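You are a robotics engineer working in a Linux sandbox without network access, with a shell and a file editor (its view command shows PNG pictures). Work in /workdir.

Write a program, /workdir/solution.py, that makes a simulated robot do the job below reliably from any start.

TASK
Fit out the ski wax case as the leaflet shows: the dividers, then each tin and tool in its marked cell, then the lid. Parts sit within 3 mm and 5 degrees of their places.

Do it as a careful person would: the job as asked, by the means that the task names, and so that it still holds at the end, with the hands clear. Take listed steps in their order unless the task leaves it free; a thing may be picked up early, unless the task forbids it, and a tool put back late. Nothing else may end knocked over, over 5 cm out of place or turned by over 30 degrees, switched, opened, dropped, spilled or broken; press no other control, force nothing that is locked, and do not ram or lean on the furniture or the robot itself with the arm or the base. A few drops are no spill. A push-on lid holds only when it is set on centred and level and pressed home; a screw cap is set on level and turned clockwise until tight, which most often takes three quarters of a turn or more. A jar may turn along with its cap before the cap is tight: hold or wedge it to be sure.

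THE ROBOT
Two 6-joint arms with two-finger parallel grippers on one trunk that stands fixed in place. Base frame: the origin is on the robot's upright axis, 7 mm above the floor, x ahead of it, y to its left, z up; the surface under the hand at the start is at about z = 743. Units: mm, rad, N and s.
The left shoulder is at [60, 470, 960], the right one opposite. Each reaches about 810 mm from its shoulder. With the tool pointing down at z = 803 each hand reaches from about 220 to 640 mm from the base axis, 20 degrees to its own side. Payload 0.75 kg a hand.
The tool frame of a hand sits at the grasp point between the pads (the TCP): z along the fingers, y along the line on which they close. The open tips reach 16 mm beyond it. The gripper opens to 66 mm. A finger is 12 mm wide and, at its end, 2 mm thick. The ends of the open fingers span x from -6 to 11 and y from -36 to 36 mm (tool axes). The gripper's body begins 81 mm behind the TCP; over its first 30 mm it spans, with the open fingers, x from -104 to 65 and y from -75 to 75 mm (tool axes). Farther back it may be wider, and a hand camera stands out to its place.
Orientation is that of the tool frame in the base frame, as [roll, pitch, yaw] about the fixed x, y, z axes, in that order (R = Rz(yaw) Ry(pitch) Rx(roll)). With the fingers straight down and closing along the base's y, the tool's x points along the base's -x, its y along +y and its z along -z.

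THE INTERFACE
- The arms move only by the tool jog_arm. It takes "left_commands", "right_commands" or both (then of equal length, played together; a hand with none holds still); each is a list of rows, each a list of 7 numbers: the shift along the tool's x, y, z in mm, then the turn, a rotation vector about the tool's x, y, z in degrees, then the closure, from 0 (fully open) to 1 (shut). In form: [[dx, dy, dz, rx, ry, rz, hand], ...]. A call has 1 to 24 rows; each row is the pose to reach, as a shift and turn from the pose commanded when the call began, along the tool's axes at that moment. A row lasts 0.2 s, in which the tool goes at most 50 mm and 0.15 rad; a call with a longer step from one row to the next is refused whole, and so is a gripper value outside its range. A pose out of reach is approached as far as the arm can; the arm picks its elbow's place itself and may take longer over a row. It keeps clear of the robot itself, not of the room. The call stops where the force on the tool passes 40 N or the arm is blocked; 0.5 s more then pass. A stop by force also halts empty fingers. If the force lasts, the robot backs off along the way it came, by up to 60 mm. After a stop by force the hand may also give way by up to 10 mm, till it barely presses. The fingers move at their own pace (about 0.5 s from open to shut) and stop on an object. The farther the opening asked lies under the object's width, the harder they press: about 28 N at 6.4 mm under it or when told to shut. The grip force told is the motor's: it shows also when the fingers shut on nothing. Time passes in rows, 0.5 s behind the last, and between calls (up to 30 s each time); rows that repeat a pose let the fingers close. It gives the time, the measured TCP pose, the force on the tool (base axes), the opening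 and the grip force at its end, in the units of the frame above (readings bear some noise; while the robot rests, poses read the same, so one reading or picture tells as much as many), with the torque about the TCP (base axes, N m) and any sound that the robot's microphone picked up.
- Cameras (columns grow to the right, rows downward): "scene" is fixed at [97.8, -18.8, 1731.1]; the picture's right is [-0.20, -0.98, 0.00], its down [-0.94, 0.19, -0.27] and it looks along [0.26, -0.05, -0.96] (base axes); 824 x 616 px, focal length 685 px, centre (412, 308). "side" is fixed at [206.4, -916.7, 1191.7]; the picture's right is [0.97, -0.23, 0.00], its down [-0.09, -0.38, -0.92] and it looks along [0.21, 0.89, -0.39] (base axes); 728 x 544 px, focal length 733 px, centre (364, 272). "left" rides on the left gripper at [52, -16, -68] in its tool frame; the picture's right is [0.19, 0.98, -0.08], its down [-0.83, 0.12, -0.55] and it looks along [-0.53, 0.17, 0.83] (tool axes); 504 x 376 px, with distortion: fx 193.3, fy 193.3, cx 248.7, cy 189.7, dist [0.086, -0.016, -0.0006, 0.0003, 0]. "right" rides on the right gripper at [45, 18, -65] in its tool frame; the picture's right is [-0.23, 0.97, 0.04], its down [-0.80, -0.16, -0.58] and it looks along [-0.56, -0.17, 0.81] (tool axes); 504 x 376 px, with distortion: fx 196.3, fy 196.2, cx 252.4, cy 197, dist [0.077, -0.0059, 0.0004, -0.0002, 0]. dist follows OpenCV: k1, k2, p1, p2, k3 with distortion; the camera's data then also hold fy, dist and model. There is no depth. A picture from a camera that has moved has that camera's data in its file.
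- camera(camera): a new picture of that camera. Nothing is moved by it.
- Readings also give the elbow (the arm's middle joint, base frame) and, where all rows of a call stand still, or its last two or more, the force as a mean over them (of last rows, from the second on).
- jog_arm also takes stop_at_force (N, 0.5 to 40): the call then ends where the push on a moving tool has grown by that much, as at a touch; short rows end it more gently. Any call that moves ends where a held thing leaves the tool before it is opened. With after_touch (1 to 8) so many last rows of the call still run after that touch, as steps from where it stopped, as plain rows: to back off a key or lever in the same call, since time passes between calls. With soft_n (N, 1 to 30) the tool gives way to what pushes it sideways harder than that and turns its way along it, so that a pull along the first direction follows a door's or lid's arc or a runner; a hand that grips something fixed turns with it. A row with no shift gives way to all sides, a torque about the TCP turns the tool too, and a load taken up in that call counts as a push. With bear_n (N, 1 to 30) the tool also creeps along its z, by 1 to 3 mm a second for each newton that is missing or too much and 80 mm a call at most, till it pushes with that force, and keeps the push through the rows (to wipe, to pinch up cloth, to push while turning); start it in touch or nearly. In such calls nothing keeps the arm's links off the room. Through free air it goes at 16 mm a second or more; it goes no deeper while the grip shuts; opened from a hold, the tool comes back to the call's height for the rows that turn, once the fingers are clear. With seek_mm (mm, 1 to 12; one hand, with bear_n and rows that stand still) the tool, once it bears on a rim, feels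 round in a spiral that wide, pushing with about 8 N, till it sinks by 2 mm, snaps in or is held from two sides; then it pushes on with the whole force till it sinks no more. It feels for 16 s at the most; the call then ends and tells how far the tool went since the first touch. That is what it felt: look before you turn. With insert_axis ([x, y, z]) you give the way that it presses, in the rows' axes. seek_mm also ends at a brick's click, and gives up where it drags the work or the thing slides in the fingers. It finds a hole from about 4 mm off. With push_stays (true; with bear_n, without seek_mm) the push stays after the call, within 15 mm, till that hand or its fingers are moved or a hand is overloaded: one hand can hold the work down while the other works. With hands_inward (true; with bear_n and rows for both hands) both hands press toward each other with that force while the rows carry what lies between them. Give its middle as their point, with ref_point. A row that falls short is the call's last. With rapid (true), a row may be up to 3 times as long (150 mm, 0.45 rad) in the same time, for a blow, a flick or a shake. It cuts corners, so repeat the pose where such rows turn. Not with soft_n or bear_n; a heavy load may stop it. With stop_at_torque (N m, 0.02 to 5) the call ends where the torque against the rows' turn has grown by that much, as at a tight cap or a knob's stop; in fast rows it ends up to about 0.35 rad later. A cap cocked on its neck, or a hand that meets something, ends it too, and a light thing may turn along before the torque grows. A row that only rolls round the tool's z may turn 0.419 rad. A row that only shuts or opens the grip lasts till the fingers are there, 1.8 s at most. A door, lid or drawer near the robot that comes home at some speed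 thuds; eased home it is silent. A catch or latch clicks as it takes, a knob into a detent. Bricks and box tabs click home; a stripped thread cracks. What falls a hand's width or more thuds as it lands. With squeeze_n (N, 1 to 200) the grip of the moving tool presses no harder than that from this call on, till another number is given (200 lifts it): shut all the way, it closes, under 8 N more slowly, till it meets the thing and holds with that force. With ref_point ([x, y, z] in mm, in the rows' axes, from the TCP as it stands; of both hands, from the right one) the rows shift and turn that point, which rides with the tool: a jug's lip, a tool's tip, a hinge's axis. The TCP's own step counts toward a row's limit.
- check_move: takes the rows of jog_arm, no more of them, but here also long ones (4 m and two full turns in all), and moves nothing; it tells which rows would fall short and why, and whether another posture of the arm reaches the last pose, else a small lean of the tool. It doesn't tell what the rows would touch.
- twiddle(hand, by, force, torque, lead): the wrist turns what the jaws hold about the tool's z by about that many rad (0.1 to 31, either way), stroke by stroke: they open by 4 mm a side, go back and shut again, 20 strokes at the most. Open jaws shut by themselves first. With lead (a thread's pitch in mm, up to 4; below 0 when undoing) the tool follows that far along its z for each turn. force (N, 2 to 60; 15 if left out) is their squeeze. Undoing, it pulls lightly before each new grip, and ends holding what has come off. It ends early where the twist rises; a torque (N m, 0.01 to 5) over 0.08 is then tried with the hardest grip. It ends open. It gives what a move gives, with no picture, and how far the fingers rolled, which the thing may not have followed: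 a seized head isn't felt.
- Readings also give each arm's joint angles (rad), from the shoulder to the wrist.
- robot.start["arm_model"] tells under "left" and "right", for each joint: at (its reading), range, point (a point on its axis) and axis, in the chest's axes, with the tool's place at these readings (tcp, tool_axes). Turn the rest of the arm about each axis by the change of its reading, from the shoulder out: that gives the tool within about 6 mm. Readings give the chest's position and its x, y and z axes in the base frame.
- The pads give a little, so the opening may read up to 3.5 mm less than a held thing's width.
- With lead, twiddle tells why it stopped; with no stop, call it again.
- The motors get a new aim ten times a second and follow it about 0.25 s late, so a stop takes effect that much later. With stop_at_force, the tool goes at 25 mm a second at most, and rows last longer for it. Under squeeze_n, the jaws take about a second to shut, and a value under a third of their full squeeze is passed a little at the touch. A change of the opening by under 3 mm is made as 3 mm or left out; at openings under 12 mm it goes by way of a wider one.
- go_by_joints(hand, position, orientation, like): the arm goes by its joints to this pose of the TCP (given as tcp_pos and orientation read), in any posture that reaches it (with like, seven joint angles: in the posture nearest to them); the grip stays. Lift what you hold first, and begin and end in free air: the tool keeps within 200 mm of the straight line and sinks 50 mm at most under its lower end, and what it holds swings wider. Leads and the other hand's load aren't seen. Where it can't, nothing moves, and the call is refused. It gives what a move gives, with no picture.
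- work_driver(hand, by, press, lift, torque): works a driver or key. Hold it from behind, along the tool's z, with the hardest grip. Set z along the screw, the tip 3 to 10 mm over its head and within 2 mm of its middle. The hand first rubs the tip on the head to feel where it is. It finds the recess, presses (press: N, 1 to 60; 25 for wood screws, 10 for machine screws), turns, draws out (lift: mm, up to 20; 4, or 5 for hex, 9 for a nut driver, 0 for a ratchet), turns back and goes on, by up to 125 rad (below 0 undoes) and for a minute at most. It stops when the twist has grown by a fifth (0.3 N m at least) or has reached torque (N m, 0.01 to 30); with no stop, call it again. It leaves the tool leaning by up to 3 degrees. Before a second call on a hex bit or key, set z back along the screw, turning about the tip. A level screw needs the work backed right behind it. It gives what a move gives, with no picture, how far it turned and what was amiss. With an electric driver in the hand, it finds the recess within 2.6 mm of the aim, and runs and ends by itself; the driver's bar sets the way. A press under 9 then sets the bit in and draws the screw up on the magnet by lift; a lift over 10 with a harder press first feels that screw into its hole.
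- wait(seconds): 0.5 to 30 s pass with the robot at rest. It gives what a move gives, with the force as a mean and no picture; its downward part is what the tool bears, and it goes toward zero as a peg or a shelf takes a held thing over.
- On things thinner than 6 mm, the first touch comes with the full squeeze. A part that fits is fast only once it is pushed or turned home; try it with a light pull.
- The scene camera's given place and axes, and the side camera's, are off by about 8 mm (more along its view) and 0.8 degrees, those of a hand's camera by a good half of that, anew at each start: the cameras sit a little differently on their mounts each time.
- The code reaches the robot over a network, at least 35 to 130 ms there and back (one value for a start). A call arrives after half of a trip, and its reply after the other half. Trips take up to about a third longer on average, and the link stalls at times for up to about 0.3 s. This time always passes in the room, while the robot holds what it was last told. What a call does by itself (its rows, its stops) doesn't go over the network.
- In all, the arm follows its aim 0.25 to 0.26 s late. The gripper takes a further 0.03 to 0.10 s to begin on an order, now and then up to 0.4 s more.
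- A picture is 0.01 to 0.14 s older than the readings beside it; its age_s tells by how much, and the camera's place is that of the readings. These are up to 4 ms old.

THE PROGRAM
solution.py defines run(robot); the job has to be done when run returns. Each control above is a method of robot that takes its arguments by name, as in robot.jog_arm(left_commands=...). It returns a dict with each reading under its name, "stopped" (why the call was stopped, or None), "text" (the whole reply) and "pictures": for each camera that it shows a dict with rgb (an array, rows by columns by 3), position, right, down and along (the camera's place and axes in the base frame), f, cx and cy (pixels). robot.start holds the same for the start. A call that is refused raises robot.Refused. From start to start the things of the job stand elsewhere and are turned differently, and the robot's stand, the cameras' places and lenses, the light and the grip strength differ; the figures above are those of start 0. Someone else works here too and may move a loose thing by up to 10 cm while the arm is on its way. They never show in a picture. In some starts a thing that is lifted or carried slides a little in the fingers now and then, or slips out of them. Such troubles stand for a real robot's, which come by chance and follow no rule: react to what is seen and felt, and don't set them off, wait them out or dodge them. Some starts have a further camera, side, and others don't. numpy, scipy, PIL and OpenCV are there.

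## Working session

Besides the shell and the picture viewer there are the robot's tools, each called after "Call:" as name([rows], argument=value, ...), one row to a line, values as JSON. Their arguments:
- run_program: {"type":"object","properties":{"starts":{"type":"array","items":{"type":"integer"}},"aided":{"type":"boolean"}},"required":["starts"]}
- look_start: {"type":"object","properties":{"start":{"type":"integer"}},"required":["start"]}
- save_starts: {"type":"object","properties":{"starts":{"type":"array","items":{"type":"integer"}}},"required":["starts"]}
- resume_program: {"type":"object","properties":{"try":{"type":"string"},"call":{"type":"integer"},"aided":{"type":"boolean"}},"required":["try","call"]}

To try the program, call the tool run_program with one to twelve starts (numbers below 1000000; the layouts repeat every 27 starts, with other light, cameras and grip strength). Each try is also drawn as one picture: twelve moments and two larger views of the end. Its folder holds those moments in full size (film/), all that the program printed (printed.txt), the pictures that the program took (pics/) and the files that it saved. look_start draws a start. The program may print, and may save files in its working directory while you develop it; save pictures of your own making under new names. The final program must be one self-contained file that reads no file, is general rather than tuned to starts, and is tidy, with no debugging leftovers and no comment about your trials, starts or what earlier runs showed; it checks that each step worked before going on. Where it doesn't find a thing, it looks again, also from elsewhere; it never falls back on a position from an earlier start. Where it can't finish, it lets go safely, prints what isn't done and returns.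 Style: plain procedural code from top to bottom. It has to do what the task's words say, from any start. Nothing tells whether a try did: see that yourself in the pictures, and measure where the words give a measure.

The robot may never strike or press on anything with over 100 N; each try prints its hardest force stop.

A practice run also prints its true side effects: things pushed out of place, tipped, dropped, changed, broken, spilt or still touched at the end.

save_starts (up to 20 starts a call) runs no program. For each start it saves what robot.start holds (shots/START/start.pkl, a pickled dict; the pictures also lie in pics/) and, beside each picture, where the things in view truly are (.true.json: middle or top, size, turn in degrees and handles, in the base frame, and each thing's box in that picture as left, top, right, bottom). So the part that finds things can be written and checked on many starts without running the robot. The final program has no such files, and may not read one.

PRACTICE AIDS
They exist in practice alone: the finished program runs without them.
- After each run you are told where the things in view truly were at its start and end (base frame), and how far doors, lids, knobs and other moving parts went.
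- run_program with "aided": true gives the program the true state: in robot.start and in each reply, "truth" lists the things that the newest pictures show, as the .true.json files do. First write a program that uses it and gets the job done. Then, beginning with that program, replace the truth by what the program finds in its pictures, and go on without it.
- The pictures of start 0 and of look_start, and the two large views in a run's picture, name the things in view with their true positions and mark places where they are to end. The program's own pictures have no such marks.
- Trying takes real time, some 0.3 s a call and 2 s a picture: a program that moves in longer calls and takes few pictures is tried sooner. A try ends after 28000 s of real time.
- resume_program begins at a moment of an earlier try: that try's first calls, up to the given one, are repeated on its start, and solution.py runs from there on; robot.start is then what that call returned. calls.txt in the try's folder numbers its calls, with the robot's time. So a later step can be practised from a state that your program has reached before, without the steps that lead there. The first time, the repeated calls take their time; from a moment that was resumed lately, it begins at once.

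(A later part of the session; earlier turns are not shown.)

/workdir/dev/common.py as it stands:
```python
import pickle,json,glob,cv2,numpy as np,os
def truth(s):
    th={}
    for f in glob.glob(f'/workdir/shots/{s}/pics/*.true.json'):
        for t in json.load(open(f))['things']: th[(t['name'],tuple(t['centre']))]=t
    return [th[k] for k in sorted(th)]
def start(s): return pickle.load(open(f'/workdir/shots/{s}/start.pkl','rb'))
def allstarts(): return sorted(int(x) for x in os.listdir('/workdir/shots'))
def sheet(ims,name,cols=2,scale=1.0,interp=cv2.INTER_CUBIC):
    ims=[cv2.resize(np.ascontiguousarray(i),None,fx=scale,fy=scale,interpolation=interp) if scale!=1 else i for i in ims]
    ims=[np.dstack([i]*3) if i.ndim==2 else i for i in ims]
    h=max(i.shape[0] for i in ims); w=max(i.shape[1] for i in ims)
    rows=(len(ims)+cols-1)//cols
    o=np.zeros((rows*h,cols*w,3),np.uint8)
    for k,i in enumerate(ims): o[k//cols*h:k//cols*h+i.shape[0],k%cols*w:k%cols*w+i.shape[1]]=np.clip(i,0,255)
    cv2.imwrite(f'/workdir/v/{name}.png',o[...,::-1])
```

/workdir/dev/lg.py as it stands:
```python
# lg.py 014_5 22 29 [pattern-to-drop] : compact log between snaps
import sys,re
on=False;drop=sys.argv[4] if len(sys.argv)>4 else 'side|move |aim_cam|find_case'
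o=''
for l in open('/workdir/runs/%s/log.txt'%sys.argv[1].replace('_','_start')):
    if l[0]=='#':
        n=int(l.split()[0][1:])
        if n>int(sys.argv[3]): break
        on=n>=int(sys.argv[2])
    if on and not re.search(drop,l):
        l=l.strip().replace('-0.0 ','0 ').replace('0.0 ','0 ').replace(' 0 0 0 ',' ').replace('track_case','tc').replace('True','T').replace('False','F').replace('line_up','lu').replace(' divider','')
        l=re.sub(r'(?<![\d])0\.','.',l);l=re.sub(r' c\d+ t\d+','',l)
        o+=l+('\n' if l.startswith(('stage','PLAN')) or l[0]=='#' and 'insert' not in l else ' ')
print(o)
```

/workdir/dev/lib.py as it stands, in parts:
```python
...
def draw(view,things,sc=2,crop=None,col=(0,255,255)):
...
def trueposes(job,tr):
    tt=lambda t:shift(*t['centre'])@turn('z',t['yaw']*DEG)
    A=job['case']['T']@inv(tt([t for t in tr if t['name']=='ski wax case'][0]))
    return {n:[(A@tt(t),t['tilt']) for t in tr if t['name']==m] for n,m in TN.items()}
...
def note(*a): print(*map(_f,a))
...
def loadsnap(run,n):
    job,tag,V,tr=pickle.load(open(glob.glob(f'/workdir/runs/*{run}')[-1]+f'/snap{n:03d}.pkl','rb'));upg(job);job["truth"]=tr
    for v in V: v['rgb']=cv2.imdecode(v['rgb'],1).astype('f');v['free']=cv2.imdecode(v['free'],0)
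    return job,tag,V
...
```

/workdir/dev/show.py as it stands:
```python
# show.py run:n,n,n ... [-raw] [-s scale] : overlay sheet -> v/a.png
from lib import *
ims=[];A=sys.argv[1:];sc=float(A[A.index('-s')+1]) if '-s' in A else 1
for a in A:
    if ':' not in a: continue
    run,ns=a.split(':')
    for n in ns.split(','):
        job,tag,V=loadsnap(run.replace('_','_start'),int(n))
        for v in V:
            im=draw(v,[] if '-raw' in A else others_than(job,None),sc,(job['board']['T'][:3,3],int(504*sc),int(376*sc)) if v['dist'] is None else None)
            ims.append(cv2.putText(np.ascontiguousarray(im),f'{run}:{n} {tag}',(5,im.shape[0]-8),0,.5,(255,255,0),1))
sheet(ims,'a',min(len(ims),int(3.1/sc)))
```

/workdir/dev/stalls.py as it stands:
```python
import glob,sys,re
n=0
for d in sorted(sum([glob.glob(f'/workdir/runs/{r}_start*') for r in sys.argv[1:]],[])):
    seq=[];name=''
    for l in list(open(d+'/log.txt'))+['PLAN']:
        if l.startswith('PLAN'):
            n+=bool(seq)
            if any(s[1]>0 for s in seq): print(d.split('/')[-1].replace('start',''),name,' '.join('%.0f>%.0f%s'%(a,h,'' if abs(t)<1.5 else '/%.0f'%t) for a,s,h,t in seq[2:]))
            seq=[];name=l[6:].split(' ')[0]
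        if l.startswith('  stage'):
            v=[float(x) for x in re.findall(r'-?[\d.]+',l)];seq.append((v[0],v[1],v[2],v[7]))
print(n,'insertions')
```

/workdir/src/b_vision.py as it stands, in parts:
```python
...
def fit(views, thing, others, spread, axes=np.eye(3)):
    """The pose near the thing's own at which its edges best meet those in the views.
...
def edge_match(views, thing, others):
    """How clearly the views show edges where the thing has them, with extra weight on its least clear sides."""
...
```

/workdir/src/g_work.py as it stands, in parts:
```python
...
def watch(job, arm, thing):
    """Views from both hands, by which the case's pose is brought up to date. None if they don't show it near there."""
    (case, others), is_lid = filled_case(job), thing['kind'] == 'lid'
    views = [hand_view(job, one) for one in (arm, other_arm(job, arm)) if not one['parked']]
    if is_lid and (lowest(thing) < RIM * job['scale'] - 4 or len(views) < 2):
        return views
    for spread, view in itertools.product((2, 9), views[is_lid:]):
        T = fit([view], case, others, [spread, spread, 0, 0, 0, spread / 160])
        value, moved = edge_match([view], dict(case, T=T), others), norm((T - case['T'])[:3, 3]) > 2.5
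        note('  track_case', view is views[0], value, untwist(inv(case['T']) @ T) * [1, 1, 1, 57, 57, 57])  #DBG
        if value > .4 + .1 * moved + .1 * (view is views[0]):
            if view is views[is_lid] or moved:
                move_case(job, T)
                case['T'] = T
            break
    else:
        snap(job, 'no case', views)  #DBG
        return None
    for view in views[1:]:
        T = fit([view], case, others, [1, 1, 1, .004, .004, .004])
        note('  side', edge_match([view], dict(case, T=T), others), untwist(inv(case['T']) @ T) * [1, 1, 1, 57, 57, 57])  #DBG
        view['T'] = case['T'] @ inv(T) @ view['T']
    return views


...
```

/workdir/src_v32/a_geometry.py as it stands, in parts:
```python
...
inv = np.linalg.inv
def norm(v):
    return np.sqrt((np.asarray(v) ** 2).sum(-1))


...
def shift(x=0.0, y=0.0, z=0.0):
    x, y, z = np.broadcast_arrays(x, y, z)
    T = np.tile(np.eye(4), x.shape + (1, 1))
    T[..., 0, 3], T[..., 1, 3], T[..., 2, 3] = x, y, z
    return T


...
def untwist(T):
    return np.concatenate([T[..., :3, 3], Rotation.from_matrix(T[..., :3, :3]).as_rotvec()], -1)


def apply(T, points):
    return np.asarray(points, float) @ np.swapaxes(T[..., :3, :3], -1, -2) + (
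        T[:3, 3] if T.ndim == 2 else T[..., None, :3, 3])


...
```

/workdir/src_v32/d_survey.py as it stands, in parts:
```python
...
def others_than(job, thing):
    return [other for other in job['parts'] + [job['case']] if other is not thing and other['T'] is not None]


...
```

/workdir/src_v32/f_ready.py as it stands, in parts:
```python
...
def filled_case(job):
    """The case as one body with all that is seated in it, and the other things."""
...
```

```bash
cd /workdir/dev && cp -r ../src ../src_v33; python sm.py 021; python score.py 021; python stalls.py 021
```

```text
4: cal19/0.82 lon lon lon sho{0,-0,-5°}~~~ sho~~~{0,-0,-5°}{0,-0,-5°}<GIVEUP> sho{-0,0,-5°}~ whi gre blu pur red yel cor bru fla lid | 1163s 21min
15: cal19/0.64 lon lon lon sho sho!UNSEATED#40 sho!UNSEATED#43<stuck>{1,2,-4°} whi gre blu pur red yel bru cor*(10) cor fla lid~~ | 1165s 20min
16: cal20/0.54 lon lon lon sho~ sho<stuck>{1,1,-11°} whi gre blu{-0,-0,4°} pur red yel cor bru*(10) bru fla lid~~ | 1092s 19min
22: cal20/0.71 lon lon~~ lon~ sho sho~~~ whi!UNSEATED#54 whi gre{0,-4,1°}{-1,5,1°} blu{-1,4,1°} pur red yel{-1,-3,3°}{-1,4,2°}{-0,16,-1°} cor{-2,16,-25°}<GIVEUP> cor* cor{-1,3,5°} bru fla lid | 1153s 21min
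27: cal19/0.56 lon<stuck>{0,2,-10°} lon sho~~ sho* sho whi gre blu pur red yel cor bru fla lid~ | 1032s 18min
28: cal20/0.77 lon lon lon sho<stuck>{0,-1,18°} sho sho{4,-3,-1°} whi gre blu pur yel red* red?#89 red{2,-4,-1°} cor bru fla lid | 1130s 19min
29: cal20/0.73 lon lon~ lon sho~~~ sho~~~ whi gre?#55 gre blu pur red yel cor bru{-3,3,4°} fla lid~ | 1034s 18min
30: cal20/0.95 lon lon lon~~ sho sho* sho{-1,4,0°} whi gre blu pur yel red*(9) red cor bru fla lid~~~ | 1142s 20min
32: cal20/0.57 lon lon lon{-0,1,4°}~~ sho sho~~~ whi gre blu red yel pur*(12) pur cor bru fla lid | 1211s 20min
35: cal20/0.92 lon lon~~ sho{1,-0,-6°}~~~ sho* sho whi gre blu red red yel* yel pur*(11) pur cor bru fla fla fla<STOPPED> fla fla lid~~~<GIVEUP> lid~{4,-1,2°}~~ | 1559s 27min
41: cal16/0.67 lon lon lon sho{0,-0,6°}~{0,0,-6°}~~ sho~~~{0,1,-5°}<GIVEUP> sho~~~<GIVEUP> sho* sho whi gre blu pur red yel cor bru fla lid | 1242s 23min
44: cal20/0.78 lon lon~ lon sho~~~~ sho~~~<GIVEUP> sho{1,0,-4°}~ whi gre blu pur red yel cor bru*(20){2,2,8°} bru fla{2,-0,-7°} lid~~ | 1260s 23min
4 case moves: 3 | | lon0.8 lon0.8 sho0.4 sho1.1 whi2.0 gre0.6 blu1.3 pur1.3 red0.7 yel0.9 cor0.1 bru1.0 fla1.6 lid1.0
15 case moves: 2 | | lon0.4 lon0.8 sho0.5 sho0.4 whi0.8 gre0.7 blu0.4 pur1.2 red0.8 yel0.3 bru1.0 cor1.0 fla0.8 lid1.0
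16 case moves: 0 | | lon0.4 lon0.4 sho0.3 sho0.7 whi1.3 gre2.0 blu1.3 pur0.5 red0.6 yel0.4 cor1.0 bru1.2 fla1.7 lid1.0
22 case moves: 2 | green #034:36/0° | lon0.8 lon0.3 sho0.6 sho0.2 whi2.3 gre1.8 blu1.2 pur2.0 red1.4 yel2.2 cor1.7 bru0.8 fla1.7 lid1.0
27 case moves: 1 | | lon0.7 lon0.3 sho0.4 sho0.0 whi0.5 gre0.1 blu1.2 pur0.6 red2.0 yel0.6 cor0.8 bru0.6 fla2.0 lid1.4
28 case moves: 1 | white #024:3/0° blue w#024:3/0° | lon0.6 lon1.3 sho0.7 sho0.8 whi0.6 gre0.6 blu1.0 pur1.0 yel0.2 red0.3 cor0.6 bru0.6 fla0.4 lid0.0
29 case moves: 0 | green #055:78/0° | lon0.9 lon0.5 sho0.8 sho0.9 whi1.1 gre1.4 blu0.9 pur1.9 red1.9 yel0.3 cor1.0 bru0.8 fla0.5 lid1.4
30 case moves: 0 | | lon0.3 lon0.7 sho0.4 sho0.2 whi1.5 gre2.3 blu0.4 pur0.5 yel1.4 red1.3 cor0.9 bru0.5 fla2.6 lid0.0
32 case moves: 2 | | lon0.3 lon0.3 sho0.7 sho1.0 whi0.8 gre0.9 blu1.5 red0.3 yel0.3 pur0.4 cor0.5 bru0.5 fla1.6 lid0.0
35 case moves: 2 | orange#140:6/11° | lon0.6 lon0.4 sho0.9 sho0.2 whi0.7 gre1.2 blu0.2 red0.7 yel1.3 pur1.2 cor0.6 bru0.6 fla1.2 lid1.0
41 case moves: 2 | | lon0.1 lon1.0 sho0.2 sho0.4 whi2.1 gre1.6 blu1.5 pur1.5 red1.6 yel2.7 cor0.3 bru2.3 fla0.2 lid1.0
44 case moves: 3 | | lon0.2 lon0.9 sho1.0 sho0.4 whi2.5 gre1.4 blu0.5 pur0.9 red0.2 yel1.0 cor0.7 bru1.3 fla1.7 lid1.0
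021_15 lid 19>25 18>23 16>15 6>2 -3>-2
021_16 short 17>25 17>17 8>8 -3>1
021_16 lid 17>24 17>25 17>13 4>1 -3>0
021_22 long 17>18 9>9 -3>2 -10>2 -17>1
021_22 long 17>26 17>19/-2 10>10 -3>0
021_22 short 17>24 17>24 17>24 17>24 17>26 17>18 9>8 -3>-1
021_27 short 19>24/-2 17>25/-2 18>20/-2 11>13 4>4 -3>-0
021_27 lid 19>26 19>20 11>9 -3>-0
021_29 long 18>22/-2 15>18 9>10 -3>-0
021_29 short 18>24/-2 17>24/-4 17>25/-4 18>16 7>6 -3>-0
021_29 short 18>23/2 16>25 18>21 14>17 8>6 -3>-0
021_29 lid 18>25 18>16 7>4 -3>-0
021_30 long 17>24/-2 17>23/-2 16>13 4>3 -3>0
021_30 lid 17>22 15>23 16>22 15>13 4>2 -3>-2
021_32 long 18>24/-4 17>24/2 17>19 10>9 -3>-0
021_32 short 18>24/-3 17>25 18>24 18>24 17>19 10>11 -3>-0
021_35 long 18>24/3 17>20/2 13>14 5>7 -3>-0
021_35 short 18>22/-2 15>24/-6 17>24/-3 17>21/-2 14>16/-2 7>7 -3>-1
021_35 lid 18>24 17>24 17>24 17>24 17>24 17>24
021_35 lid 18>24 17>24 17>24 17>24 17>24 17>17 8>7 -3>-1
021_4 short 19>24 17>25/-6 18>24/-3 17>18 9>11 -3>0
021_4 short 19>26 19>26 19>25 18>25 18>25/-5 18>24/-5
021_4 short 19>25/-4 18>17 8>8 -3>0
021_41 short 19>27/6 19>26 19>25/-6 18>18 9>6 -3>0
021_41 short 19>25/-3 18>25 18>24/-2 17>25/-4 18>23 16>24/-5
021_41 short 19>25 18>25/-3 18>25 18>25/-2 18>25/-2 18>24/-3
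021_44 long 18>18 9>9 -3>3/2 -10>0
021_44 short 18>26 18>26 18>26 18>20 13>12 3>5 -3>1
021_44 short 18>25 18>25 18>25 18>26 18>25 18>25
021_44 short 18>14 5>6 -3>2 -10>0
021_44 lid 18>24 17>25/-2 18>16 7>1 -3>1
175 insertions
```

```bash
cd /workdir/dev && python lg.py 021_35 131 146 'side|aim_cam|find_case|track_c|line_up|stage|insert' | cut -c1-420; python show.py 021_35:134,137,140,143,146,133
```

```text
#131 survey (.63 .73)
PLAN (flask right 4.40 1 27.83 22.50 .00 [0 0 16.2])
refine flask 1 .94 1.00 .95 [-1.0 -1.0 -.2] -8.20 #132 pick flask T
move 2 [.3 -.4 .4] [-.1 -.1 .2] refine flask 1 .88 1.00 .92 [.4 -.2 -.1] -8.17 #133 last look T
move 1.50 [-1.4 -.8 .2] [.2 .2 -.1] move 1.50 [.3 -.7 -.4] [0 -.1 -.2] gripped 33.50 23.83 [.4 .6 -.3 0 0 .0] move None [.1 .8 .4] [.1 0 .1] #134 survey (.61 .73)
PLAN (flask right 4.90 1 29.83 15.00 .00 [0 0 16.2])
refine flask 1 .82 1.00 .93 [-.3 -.2 .1] -8.15 #135 pick flask T
move 2 [-.7 0 1.0] [-.3 -.2 .1] refine flask 1 .77 .95 .90 [-.2 .2 .0] -7.98 #136 last look T
move 1.50 [-.1 -.4 .1] [.1 -.2 .2] STOPPED jog_arm stopped in row 1 (right hand): the force on the tool passed its limit at 40 N (the readings are from after the stop); the commanded pose is now the measured one TEXT stops so far: 1, the hardest at 40 N TEXT stopped in row 1 (right hand): the force on the tool passed its limit at 40 N (the readings are from after the stop); the commanded pose is now the measured one 
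PLAN (flask right 4.35 1 27.83 22.50 .00 [0 0 16.2])
refine flask 1 .93 1.00 .95 [-.5 -3.1 .3] -7.85 #138 pick flask T
move 2 [.3 -1.4 .7] [0 .1 -.0] refine flask 1 .80 1.00 .93 [.1 0 -.7] -8.40 #139 last look T
move 1.50 [.4 -.2 .5] [-.1 0 .3] gripped 28.20 23.83 [-.2 0 .5 0 0 .0] move None [.9 0 -1.1] [-.1 0 -.2] #140 survey (.68 .73)
PLAN (flask right 5.07 1 29.83 15.00 .00 [0 0 16.2])
refine flask 1 .88 .99 .93 [-.6 -1.4 .6] -7.96 #141 pick flask T
move 2 [-.3 -.8 .7] [-.2 .2 .2] refine flask 1 .92 .95 .90 [-.5 -.1 -.3] -7.69 #142 last look T
move 1.50 [-.9 .2 .2] [.1 .3 -.2] gripped 21.80 23.83 [-.8 -.1 -.5 0 0 -.0] move None [0 -.8 -.4] [.2 .4 -.1] move None [-.6 .3 -1.2] [-.1 .1 .0] held (.68 .67 .62) [-.1 0 .1 .1 -.3 -.3] 21.80 held (.76 .75 .69) [-.1 .2 .2 0 0 -.4] 21.80 held (.86 .83 .73) [0 .1 -.2] 21.80 centre [-.4 -1.2 .1] move None [-1.2 -.2 .0] [.1 .2 .1] move None [-.5 .8 -.5] [0 .2 .4] 
```

View /workdir/v/a.png

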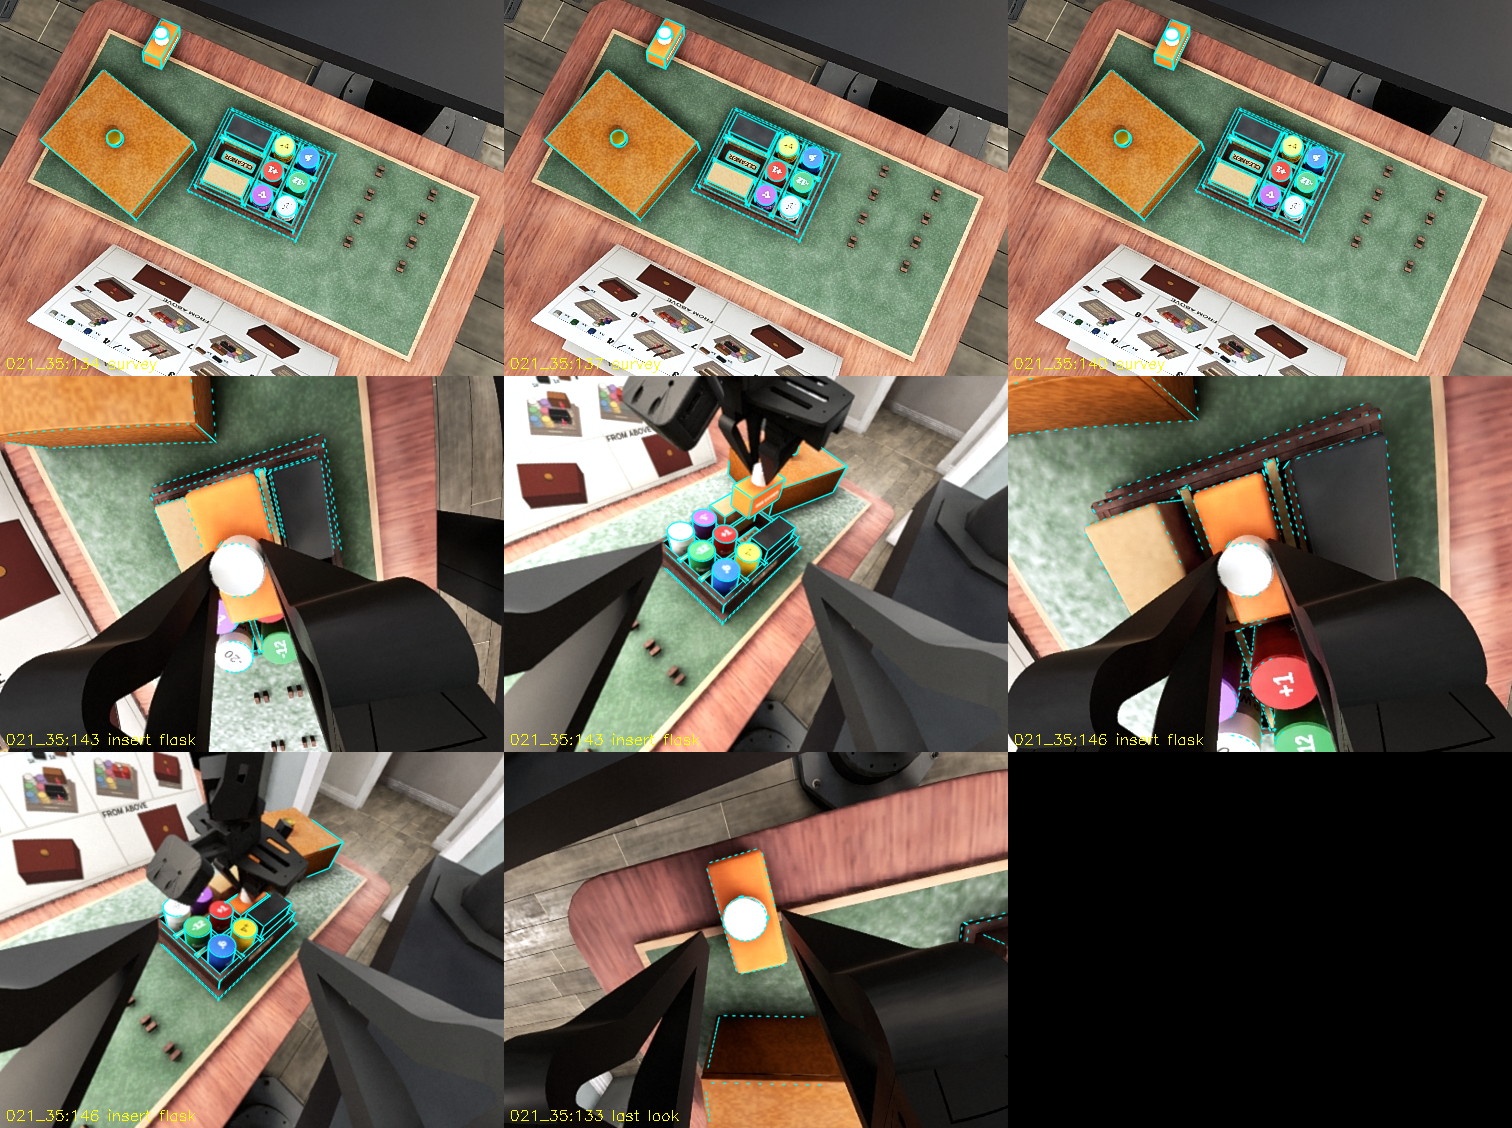

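```bash
cd /workdir/dev && cat > catch.py <<'E'
# catch.py RUN_START... : for each insertion with >=3 catches: line-up misses, held corrections, case corrections and stage offsets
import sys,re
for a in sys.argv[1:]:
    cur=[];n=0
    for l in list(open('/workdir/runs/%s/log.txt'%a.replace('_','_start')))+['PLAN']:
        if l.startswith('PLAN'):
            if n>=3: print(a,''.join(cur))
            cur=[l.strip()[5:]];n=0
        v=[float(x) for x in re.findall(r'-?\d[\d.]*',l)]
        if l[0]=='#': k=v[0]
        if 'line_up' in l: lu='lu %.1f %.1f %.1f° '%(v[0],v[1],v[5])
        if 'track_case' in l: tc='tc %.1f %.1f %.1f° '%(v[1],v[2],v[6])
        if l.startswith('  side'): sd='sd %.1f %.1f %.1f '%(v[1],v[2],v[3])
        if l.startswith('  stage'):
            n=max(n,v[1])
            if 12<v[0]<40 or 5<v[2]<20: cur.append('\n  #%d %s%s%s h%.1f [%.1f %.1f] %.1f° %.1f° %.1f°'%(k,lu if 14<v[0]<20 else '',tc,sd,v[2],v[3],v[4],v[6],v[7],v[8]))
E
python catch.py 021_41 021_44 021_35 | sed 's/\([ -\[]\)0\./\1./g'
```

```text
021_41 (short divider left 3.63 1 14.95 22.50 .00 [-7.9 .0 4.4])
  #26 tc .1 -.2 .0° sd .0 .1 -.1  h35.4 [.8 -.7] -.5° -.2° -.2°
  #27 lu -.5 1.5 -.3° tc .0 .1 .1° sd -.1 .1 -.2  h26.5 [1.0 1.0] -.0° 5.9° -.6°
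  #28 lu -.2 .1 .3° tc -1.5 .1 -.3° sd .4 -.0 -.1  h26.1 [.4 3.2] .5° .2° .4°
  #29 lu .1 -.2 -.2° tc .2 .1 -.1° sd -.1 -.3 -.1  h25.4 [.9 -.1] -.0° -5.8° .2°
  #30 lu -.2 .0 .0° tc -.4 -.3 .1° sd .2 -.2 -.1  h17.6 [.1 -.5] -.2° -.5° -.1°
  #31 tc .2 -.2 .0° sd .0 -.0 -.0  h6.2 [.0 -.4] -.1° -.0° -.1°
021_41 (short divider right 5.52 1 14.95 3.00 .00 [-35.7 .0 4.4])
  #38 tc .1 -.4 .1° sd -.6 -.1 -.5  h36.1 [-1.9 .4] -.2° -.0° .0°
  #39 lu -.3 -.1 -.2° tc -.1 .2 -.2° sd -.6 -.1 -.6  h24.9 [.8 -.2] .4° -2.8° -.2°
  #40 lu -.4 .1 -.2° tc -.3 -.0 .2° sd .2 -.1 -.7  h25.4 [2.3 2.4] .6° -.1° .2°
  #41 lu -.1 .0 .2° tc -.5 -.4 -.2° sd .3 .2 -.5  h24.3 [1.3 -.6] .3° -1.9° -.1°
  #42 lu -.3 .1 .0° tc .0 -.0 .1° sd .4 .0 -.6  h25.0 [.7 -.8] .2° -3.8° -.3°
  #43 lu -.2 .2 -.1° tc -.1 .0 -.1° sd .1 .2 -.7  h23.0 [.1 -.4] .1° -1.2° -.3°
  #44 lu .1 -.0 -.1° tc -.8 .3 .0° sd .6 -.2 -.6  h24.4 [-.3 -.8] -.1° -4.6° -.3°
021_41 (short divider right 2.18 1 14.00 16.63 -.09 [-35.8 .5 3.9])
  #47 tc -.1 -.3 .0° sd .3 -.0 -.4  h37.3 [.4 -.4] -.0° .5° .1°
  #48 lu -.1 .1 .2° tc -.4 .5 -.3° sd .7 -.3 -.5  h24.7 [1.3 -.3] -.0° -1.2° .4°
  #49 lu .3 .0 -.1° tc -.3 .0 .1° sd 1.0 -.8 -.4  h24.5 [2.7 -1.5] .3° -2.9° -.3°
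  #50 lu .2 -.3 -.1° tc .3 -.5 .1° sd .7 -.2 -.6  h25.0 [3.3 1.2] .2° -.3° -.0°
  #51 lu .0 .1 .2° tc -.7 .8 -.2° sd .8 -.8 -.4  h24.8 [.8 -1.0] .4° -2.5° -.2°
  #52 lu -.3 -.0 -.1° tc .0 -.6 .1° sd .6 -.2 -.4  h24.5 [2.2 -.9] .0° -2.4° -.5°
  #53 lu .2 .2 -.1° tc -.7 .7 -.0° sd .6 -.6 -.5  h24.2 [-.4 -.5] .1° -3.3° .0°
021_44 (short divider left 1.77 1 14.79 7.50 .00 [.0 .0 4.0])
  #26 tc -.3 -.0 -.1° sd .7 .0 -.4  h35.2 [1.7 -.6] -.5° -.4° .0°
  #27 lu .1 -.5 -.2° tc .1 .2 .0° sd .6 .2 -.6  h25.9 [-.9 2.0] .3° .1° -.1°
  #28 lu .3 .1 -.0° tc -.1 -.3 .1° sd .4 .2 -.5  h25.9 [-1.8 2.7] .6° .3° .3°
  #29 lu .0 .1 -.2° tc .9 -.1 .1° sd .4 .1 -.6  h26.1 [-.9 2.3] .8° .1° -.2°
  #30 lu -.2 -.3 .1° tc 1.1 .0 .1° sd .7 .2 -.6  h2.2 [-.2 .4] -.1° -.0° -.1°
  #31 tc 1.8 .6 -.0° sd 1.6 .6 -.3  h12.4 [.5 .5] .1° -.1° -.3°
021_44 (short divider left 4.61 1 14.79 15.00 .00 [34.5 .0 4.0])
  #39 tc 2.6 -1.0 .0° sd -.3 .1 -.4  h31.4 [-.1 -3.8] -.5° -1.1° -.4°
  #40 lu .3 -.0 -.1° tc .5 .1 .1° sd -.2 .3 -.8  h24.9 [-1.2 1.6] .7° .2° -.1°
  #41 lu .2 -.3 -.1° tc .2 .4 .2° sd -.4 .6 -.7  h24.7 [-.9 2.2] .4° .1° -.3°
  #42 lu .1 .2 -.1° tc .3 .5 .1° sd -.2 .7 -.6  h25.0 [-.3 2.0] .6° -.0° -.3°
  #43 lu .4 .2 -.1° tc .2 .4 .1° sd -.3 .5 -.6  h25.7 [.9 2.2] .9° -.3° -.1°
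  #44 lu .4 .1 -.1° tc .2 .4 .1° sd -.3 .6 -.5  h25.1 [.2 1.8] .8° -.0° -.4°
  #45 lu .1 -.1 -.1° tc .2 .4 .1° sd -.3 .6 -.5  h25.2 [-.6 2.0] .5° -.1° -.1°
021_35 (short divider right 1.92 1 14.77 15.00 .00 [.0 .0 3.9])
  #25 tc -.2 -.1 .0° sd .3 -1.6 -.7  h35.5 [.2 -.9] -.2° .2° -.0°
  #26 lu .1 -.1 .0° tc -.2 .1 .0° sd .7 -1.5 -.8  h22.0 [.1 -.5] .3° -1.7° -.1°
  #27 lu -.2 -.2 .1° tc -.2 -.0 .1° sd .6 -1.4 -.8  h23.6 [.0 .1] .2° -6.0° -.1°
  #28 lu -.2 .1 .0° tc -.1 -.1 -.2° sd .5 -1.5 -.5  h24.0 [2.7 .1] .3° -3.0° .7°
  #29 lu -.4 -.3 .1° tc -.3 .2 -.1° sd .4 -1.5 -.0  h21.1 [.3 .0] .2° -2.4° -.2°
  #30 lu .0 -.1 -.1° tc .1 .3 .0° sd .3 -1.9 .1  h16.1 [.1 -.6] -.1° -1.6° -.2°
  #31 tc -1.2 .6 -.1° sd .2 -1.3 .1  h7.2 [-.0 -.6] .1° -.2° -.2°
021_35 (lid right .00 1 34.78 .00 .00 [.0 .0 28.9])
  #152 tc .2 .1 -.1° sd .1 .0 -.0  h35.3 [-.1 .2] -.8° -.3° -.1°
  #153 lu -.2 -.1 -.2° tc .2 .1 -.1° sd .1 .0 -.0  h23.9 [-.1 1.5] -1.7° 1.1° -.5°
  #154 lu -.1 -.8 .1° tc .2 .1 -.1° sd .1 .0 -.0  h23.9 [-.6 1.8] -.9° 1.1° -.3°
  #155 lu .3 .0 .1° tc .2 .1 -.1° sd .1 .0 -.0  h23.8 [-.4 1.9] -.7° 1.3° -.5°
  #156 lu -.0 -.2 .1° tc -.8 .2 -.1° sd .1 .1 -.3  h23.9 [.6 1.6] -.5° .8° -.2°
  #157 lu .3 -.1 -.1° tc -.8 .2 -.1° sd .1 .1 -.3  h23.7 [-.6 1.5] -.9° 1.1° -.2°
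  #158 lu .1 -.6 .1° tc -.8 .2 -.1° sd .1 .1 -.3  h23.7 [-.7 1.0] -1.1° .6° -.6°
021_35 (lid right .68 1 35.00 8.87 -6.61 [1.6 -1.0 29.1])
  #161 tc .2 -.2 .1° sd .0 -.0 .0  h35.8 [.5 .0] -.1° -.1° -.1°
  #162 lu -.0 -.2 .1° tc .2 -.2 .1° sd .0 -.0 .0  h23.8 [-.2 1.8] -.5° 1.0° -.6°
  #163 lu -.3 -.3 .1° tc -.5 .2 -.2° sd .1 .0 -.1  h23.6 [-.5 1.9] -.5° .6° -.1°
  #164 lu .7 -.1 .0° tc .3 .1 .1° sd -.0 -.0 .1  h24.1 [-.1 -.4] -.0° -.0° -1.9°
  #165 lu -.2 .6 .1° tc .3 .1 .1° sd -.0 -.0 .1  h23.9 [-.9 1.7] -.7° .4° -.7°
  #166 lu .4 .2 -.0° tc .3 .1 .1° sd -.0 -.0 .1  h24.0 [-.9 1.9] -1.5° -.0° -.3°
  #167 lu .3 -.3 -.1° tc .3 .1 .1° sd -.0 -.0 .1  h16.8 [-.3 -.5] .7° .4° .3°
  #168 tc .3 .1 .1° sd -.0 -.0 .1  h7.2 [-.1 -.2] .1° .1° .0°
```

```bash
cd /workdir/dev && cat > bias.py <<'E'
# bias.py RUN: mean (estimate - truth) of held close fits relative to the case, per insertion
from lib import *
import re
for d in sorted(glob.glob(f'/workdir/runs/{sys.argv[1]}_start*'),key=lambda d:int(d.split('start')[1])):
    E=[];n=0;o=[]
    for l in list(open(d+'/log.txt'))+['PLAN']:
        if l.startswith('PLAN'):
            if E: o.append('%s%d(%.1f %.1f)'%(nm[0],n,*np.mean(E,0)[:2]))
            E=[];n=0;nm=l[6:9]
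        if l.startswith('  stage'): n=max(n,float(l.split()[2]))
        if l[0]=='#' and 'insert' in l and 'divider' in l:
            job,tag,V,tr=pickle.load(open(d+'/snap%03d.pkl'%int(l.split()[0][1:]),'rb'));h=job['worker']['held']
            try: P=trueposes(job,tr)[h['name']]
            except IndexError: continue
            e=min([-apply(inv(h['T']),T[:3,3]) for T,_ in P],key=norm)
            if norm(e)<9: E.append(e)
    print(d.split('start')[1],*o)
E
python bias.py 021
```

```text
4 l0(-0.4 -0.2) l0(-0.6 0.0) s3(-0.2 -0.2) s5(-0.6 -0.5) s1(0.2 -0.2)
15 l0(0.1 0.2) l0(-0.2 -0.1) s0(0.5 -0.0) s0(0.2 0.0) s0(0.4 -0.2)
16 l0(0.9 -0.3) l0(0.8 0.1) s1(0.1 0.2) s0(-0.0 -0.3)
22 l2(0.4 1.0) l1(0.3 -0.8) s0(0.7 -1.0) s5(0.1 0.9)
27 l0(-0.2 0.4) l0(0.3 0.1) s2(0.3 0.0) s0(0.0 -0.4)
28 l0(-0.1 -0.3) l0(-0.3 0.6) s0(0.0 0.1) s0(0.1 -0.1)
29 l1(0.1 -0.1) l0(0.0 -0.3) s3(0.7 0.2) s2(0.2 0.2)
30 l0(0.4 0.5) l2(0.1 0.3) s0(-0.0 -0.7) s0(0.4 0.4)
32 l0(0.3 0.2) l2(0.2 0.0) s0(0.3 0.3) s4(-0.1 -0.2)
35 l0(-0.5 0.2) l1(-0.2 -0.5) s4(0.2 -0.7) s0(0.0 0.6)
41 l0(0.3 -0.6) l0(0.3 0.3) s3(-0.3 -0.2) s5(-0.0 -1.3) s5(-0.4 -1.8) s0(0.2 -0.4)
44 l1(0.3 -0.2) l0(-0.5 0.3) s3(0.2 -0.8) s5(0.8 -1.5) s1(-0.6 -0.1)
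```

```bash
cd /workdir/dev && cat > t.py <<'E'
from lib import *
ims=[]
for r,n in (('021_start41',38),('021_start44',26),('021_start44',39)):
    job,tag,V=loadsnap(r,n);arm=job['worker'];h=arm['held'];o=others_than(job,h);case,oth=filled_case(job)
    P=trueposes(job,job['truth'])[h['name']];note(r,n,'true in held frame',min([apply(inv(h['T']),T[:3,3]) for T,_ in P],key=norm))
    for v in V:
        T=fit([v],h,o,[1,1.5,1,.004,.02,.01],h['T'][:3,:3]);C=fit([v],case,oth,[1.5,1.5,2,.015,.015,.01])
        note('  held',untwist(inv(h['T'])@T)*[1,1,1,57,57,57],edge_match([v],h,o),edge_match([v],dict(h,T=T),o),'case',untwist(inv(h['T'])@shift(z=24)@C@inv(case['T'])@shift(z=-24)@h['T'])*[1,1,1,57,57,57],edge_match([v],case,oth),edge_match([v],dict(case,T=C),oth))
    ims+=[draw(V[0],others_than(job,None),2,(h['T'][:3,3],700,480)),draw(V[1],others_than(job,None),4,(h['T'][:3,3],700,480))]
sheet(ims,'a',2)
E
python t.py
```

```text
021_start41 38 true in held frame [-0.4 0.9 -0.0]
  held [0.1 -0.1 -0.2 -0.0 -0.0 -0.1] 0.84 0.83 case [0.2 0.1 -0.2 0.1 0.1 0.1] 0.63 0.62
  held [-0.1 -0.8 -0.3 -0.1 0.2 -0.1] 0.76 0.73 case [0.0 0.0 0.0 0.1 -0.0 -0.0] 0.60 0.60
021_start44 26 true in held frame [-1.2 1.5 -0.6]
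  held [0.3 -0.0 0.8 -0.1 0.5 0.1] 0.65 0.64 case [0.2 -0.0 1.7 -0.0 0.2 0.2] 0.51 0.82
  held [0.3 0.5 0.4 -0.0 -0.2 -0.1] 0.68 0.68 case [0.1 0.7 0.4 0.2 -0.1 -0.1] 0.71 0.72
021_start44 39 true in held frame [-1.6 2.3 0.0]
  held [0.2 -0.1 0.9 -0.1 -0.0 0.2] 0.80 0.76 case [-0.5 -2.1 1.9 0.1 0.2 -0.1] 0.33 0.82
  held [0.1 0.7 -0.2 -0.1 0.4 -0.1] 0.61 0.62 case [-0.0 -0.4 -0.2 0.2 0.3 -0.1] 0.69 0.68
```

View /workdir/v/a.png

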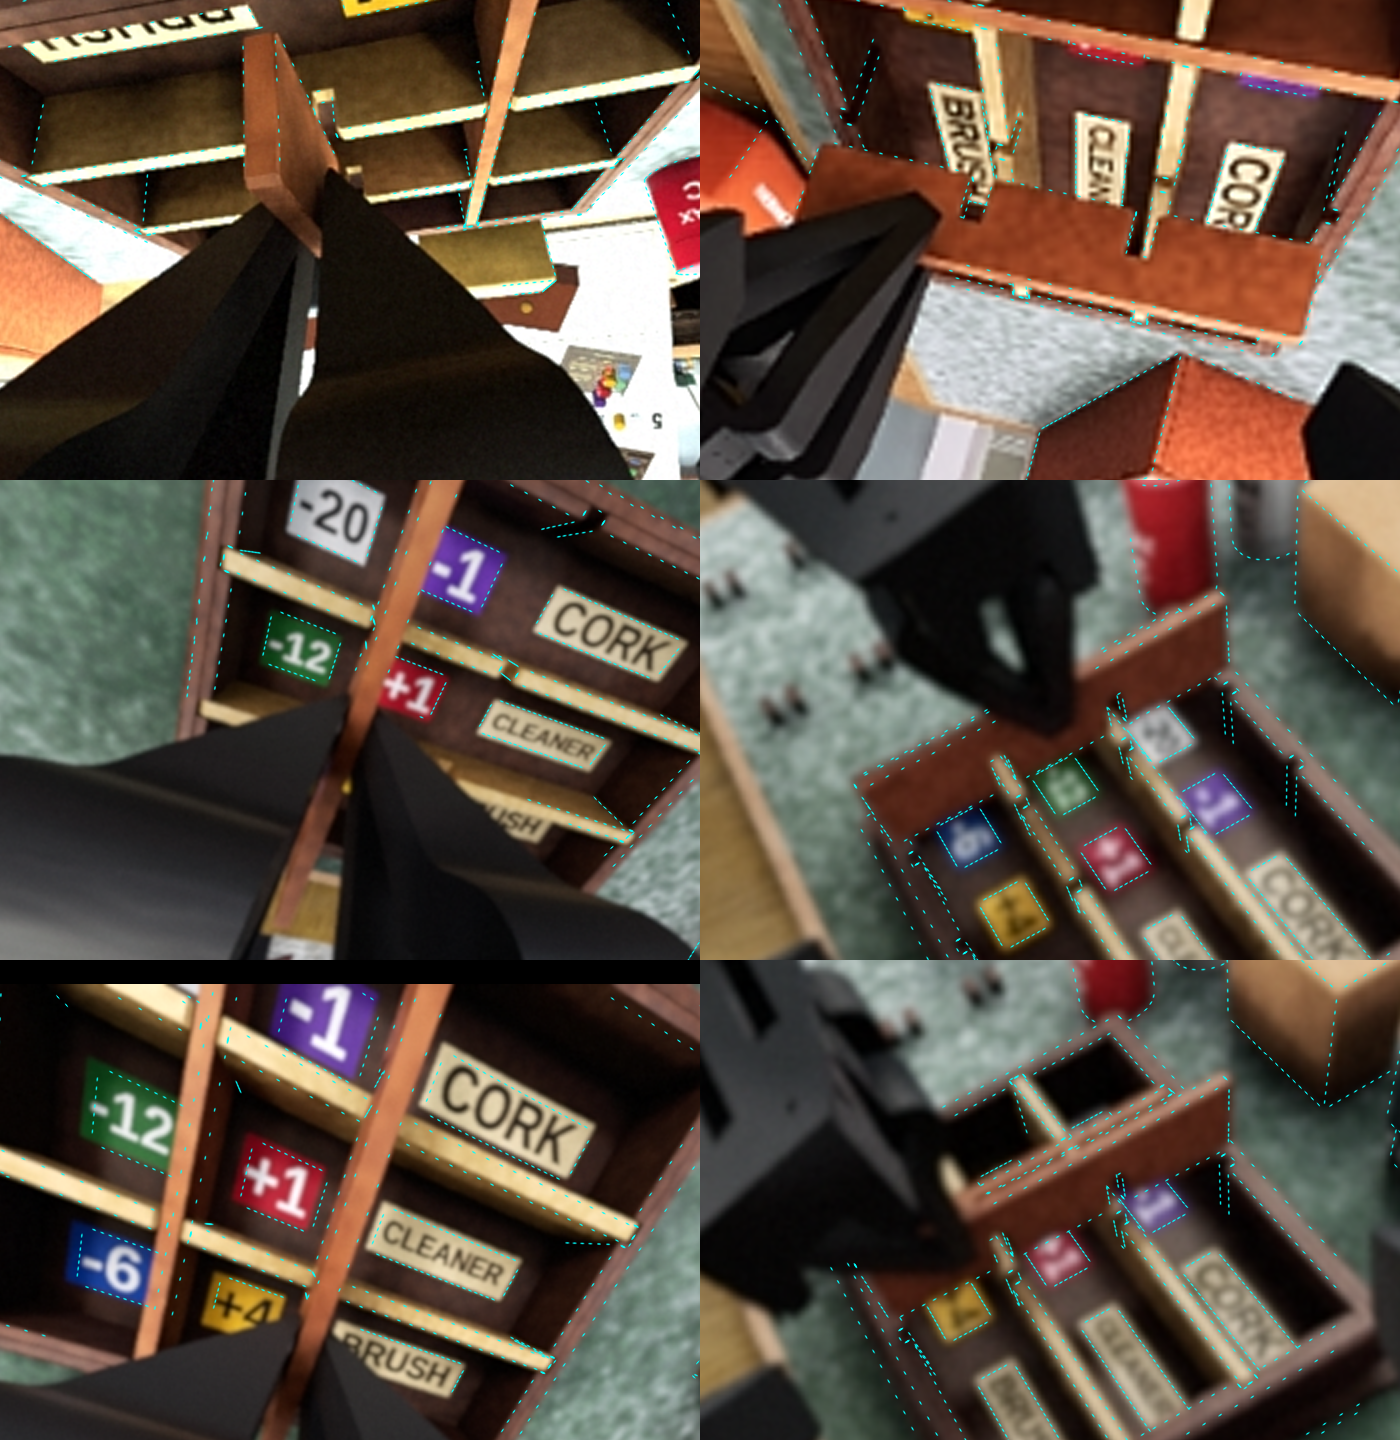

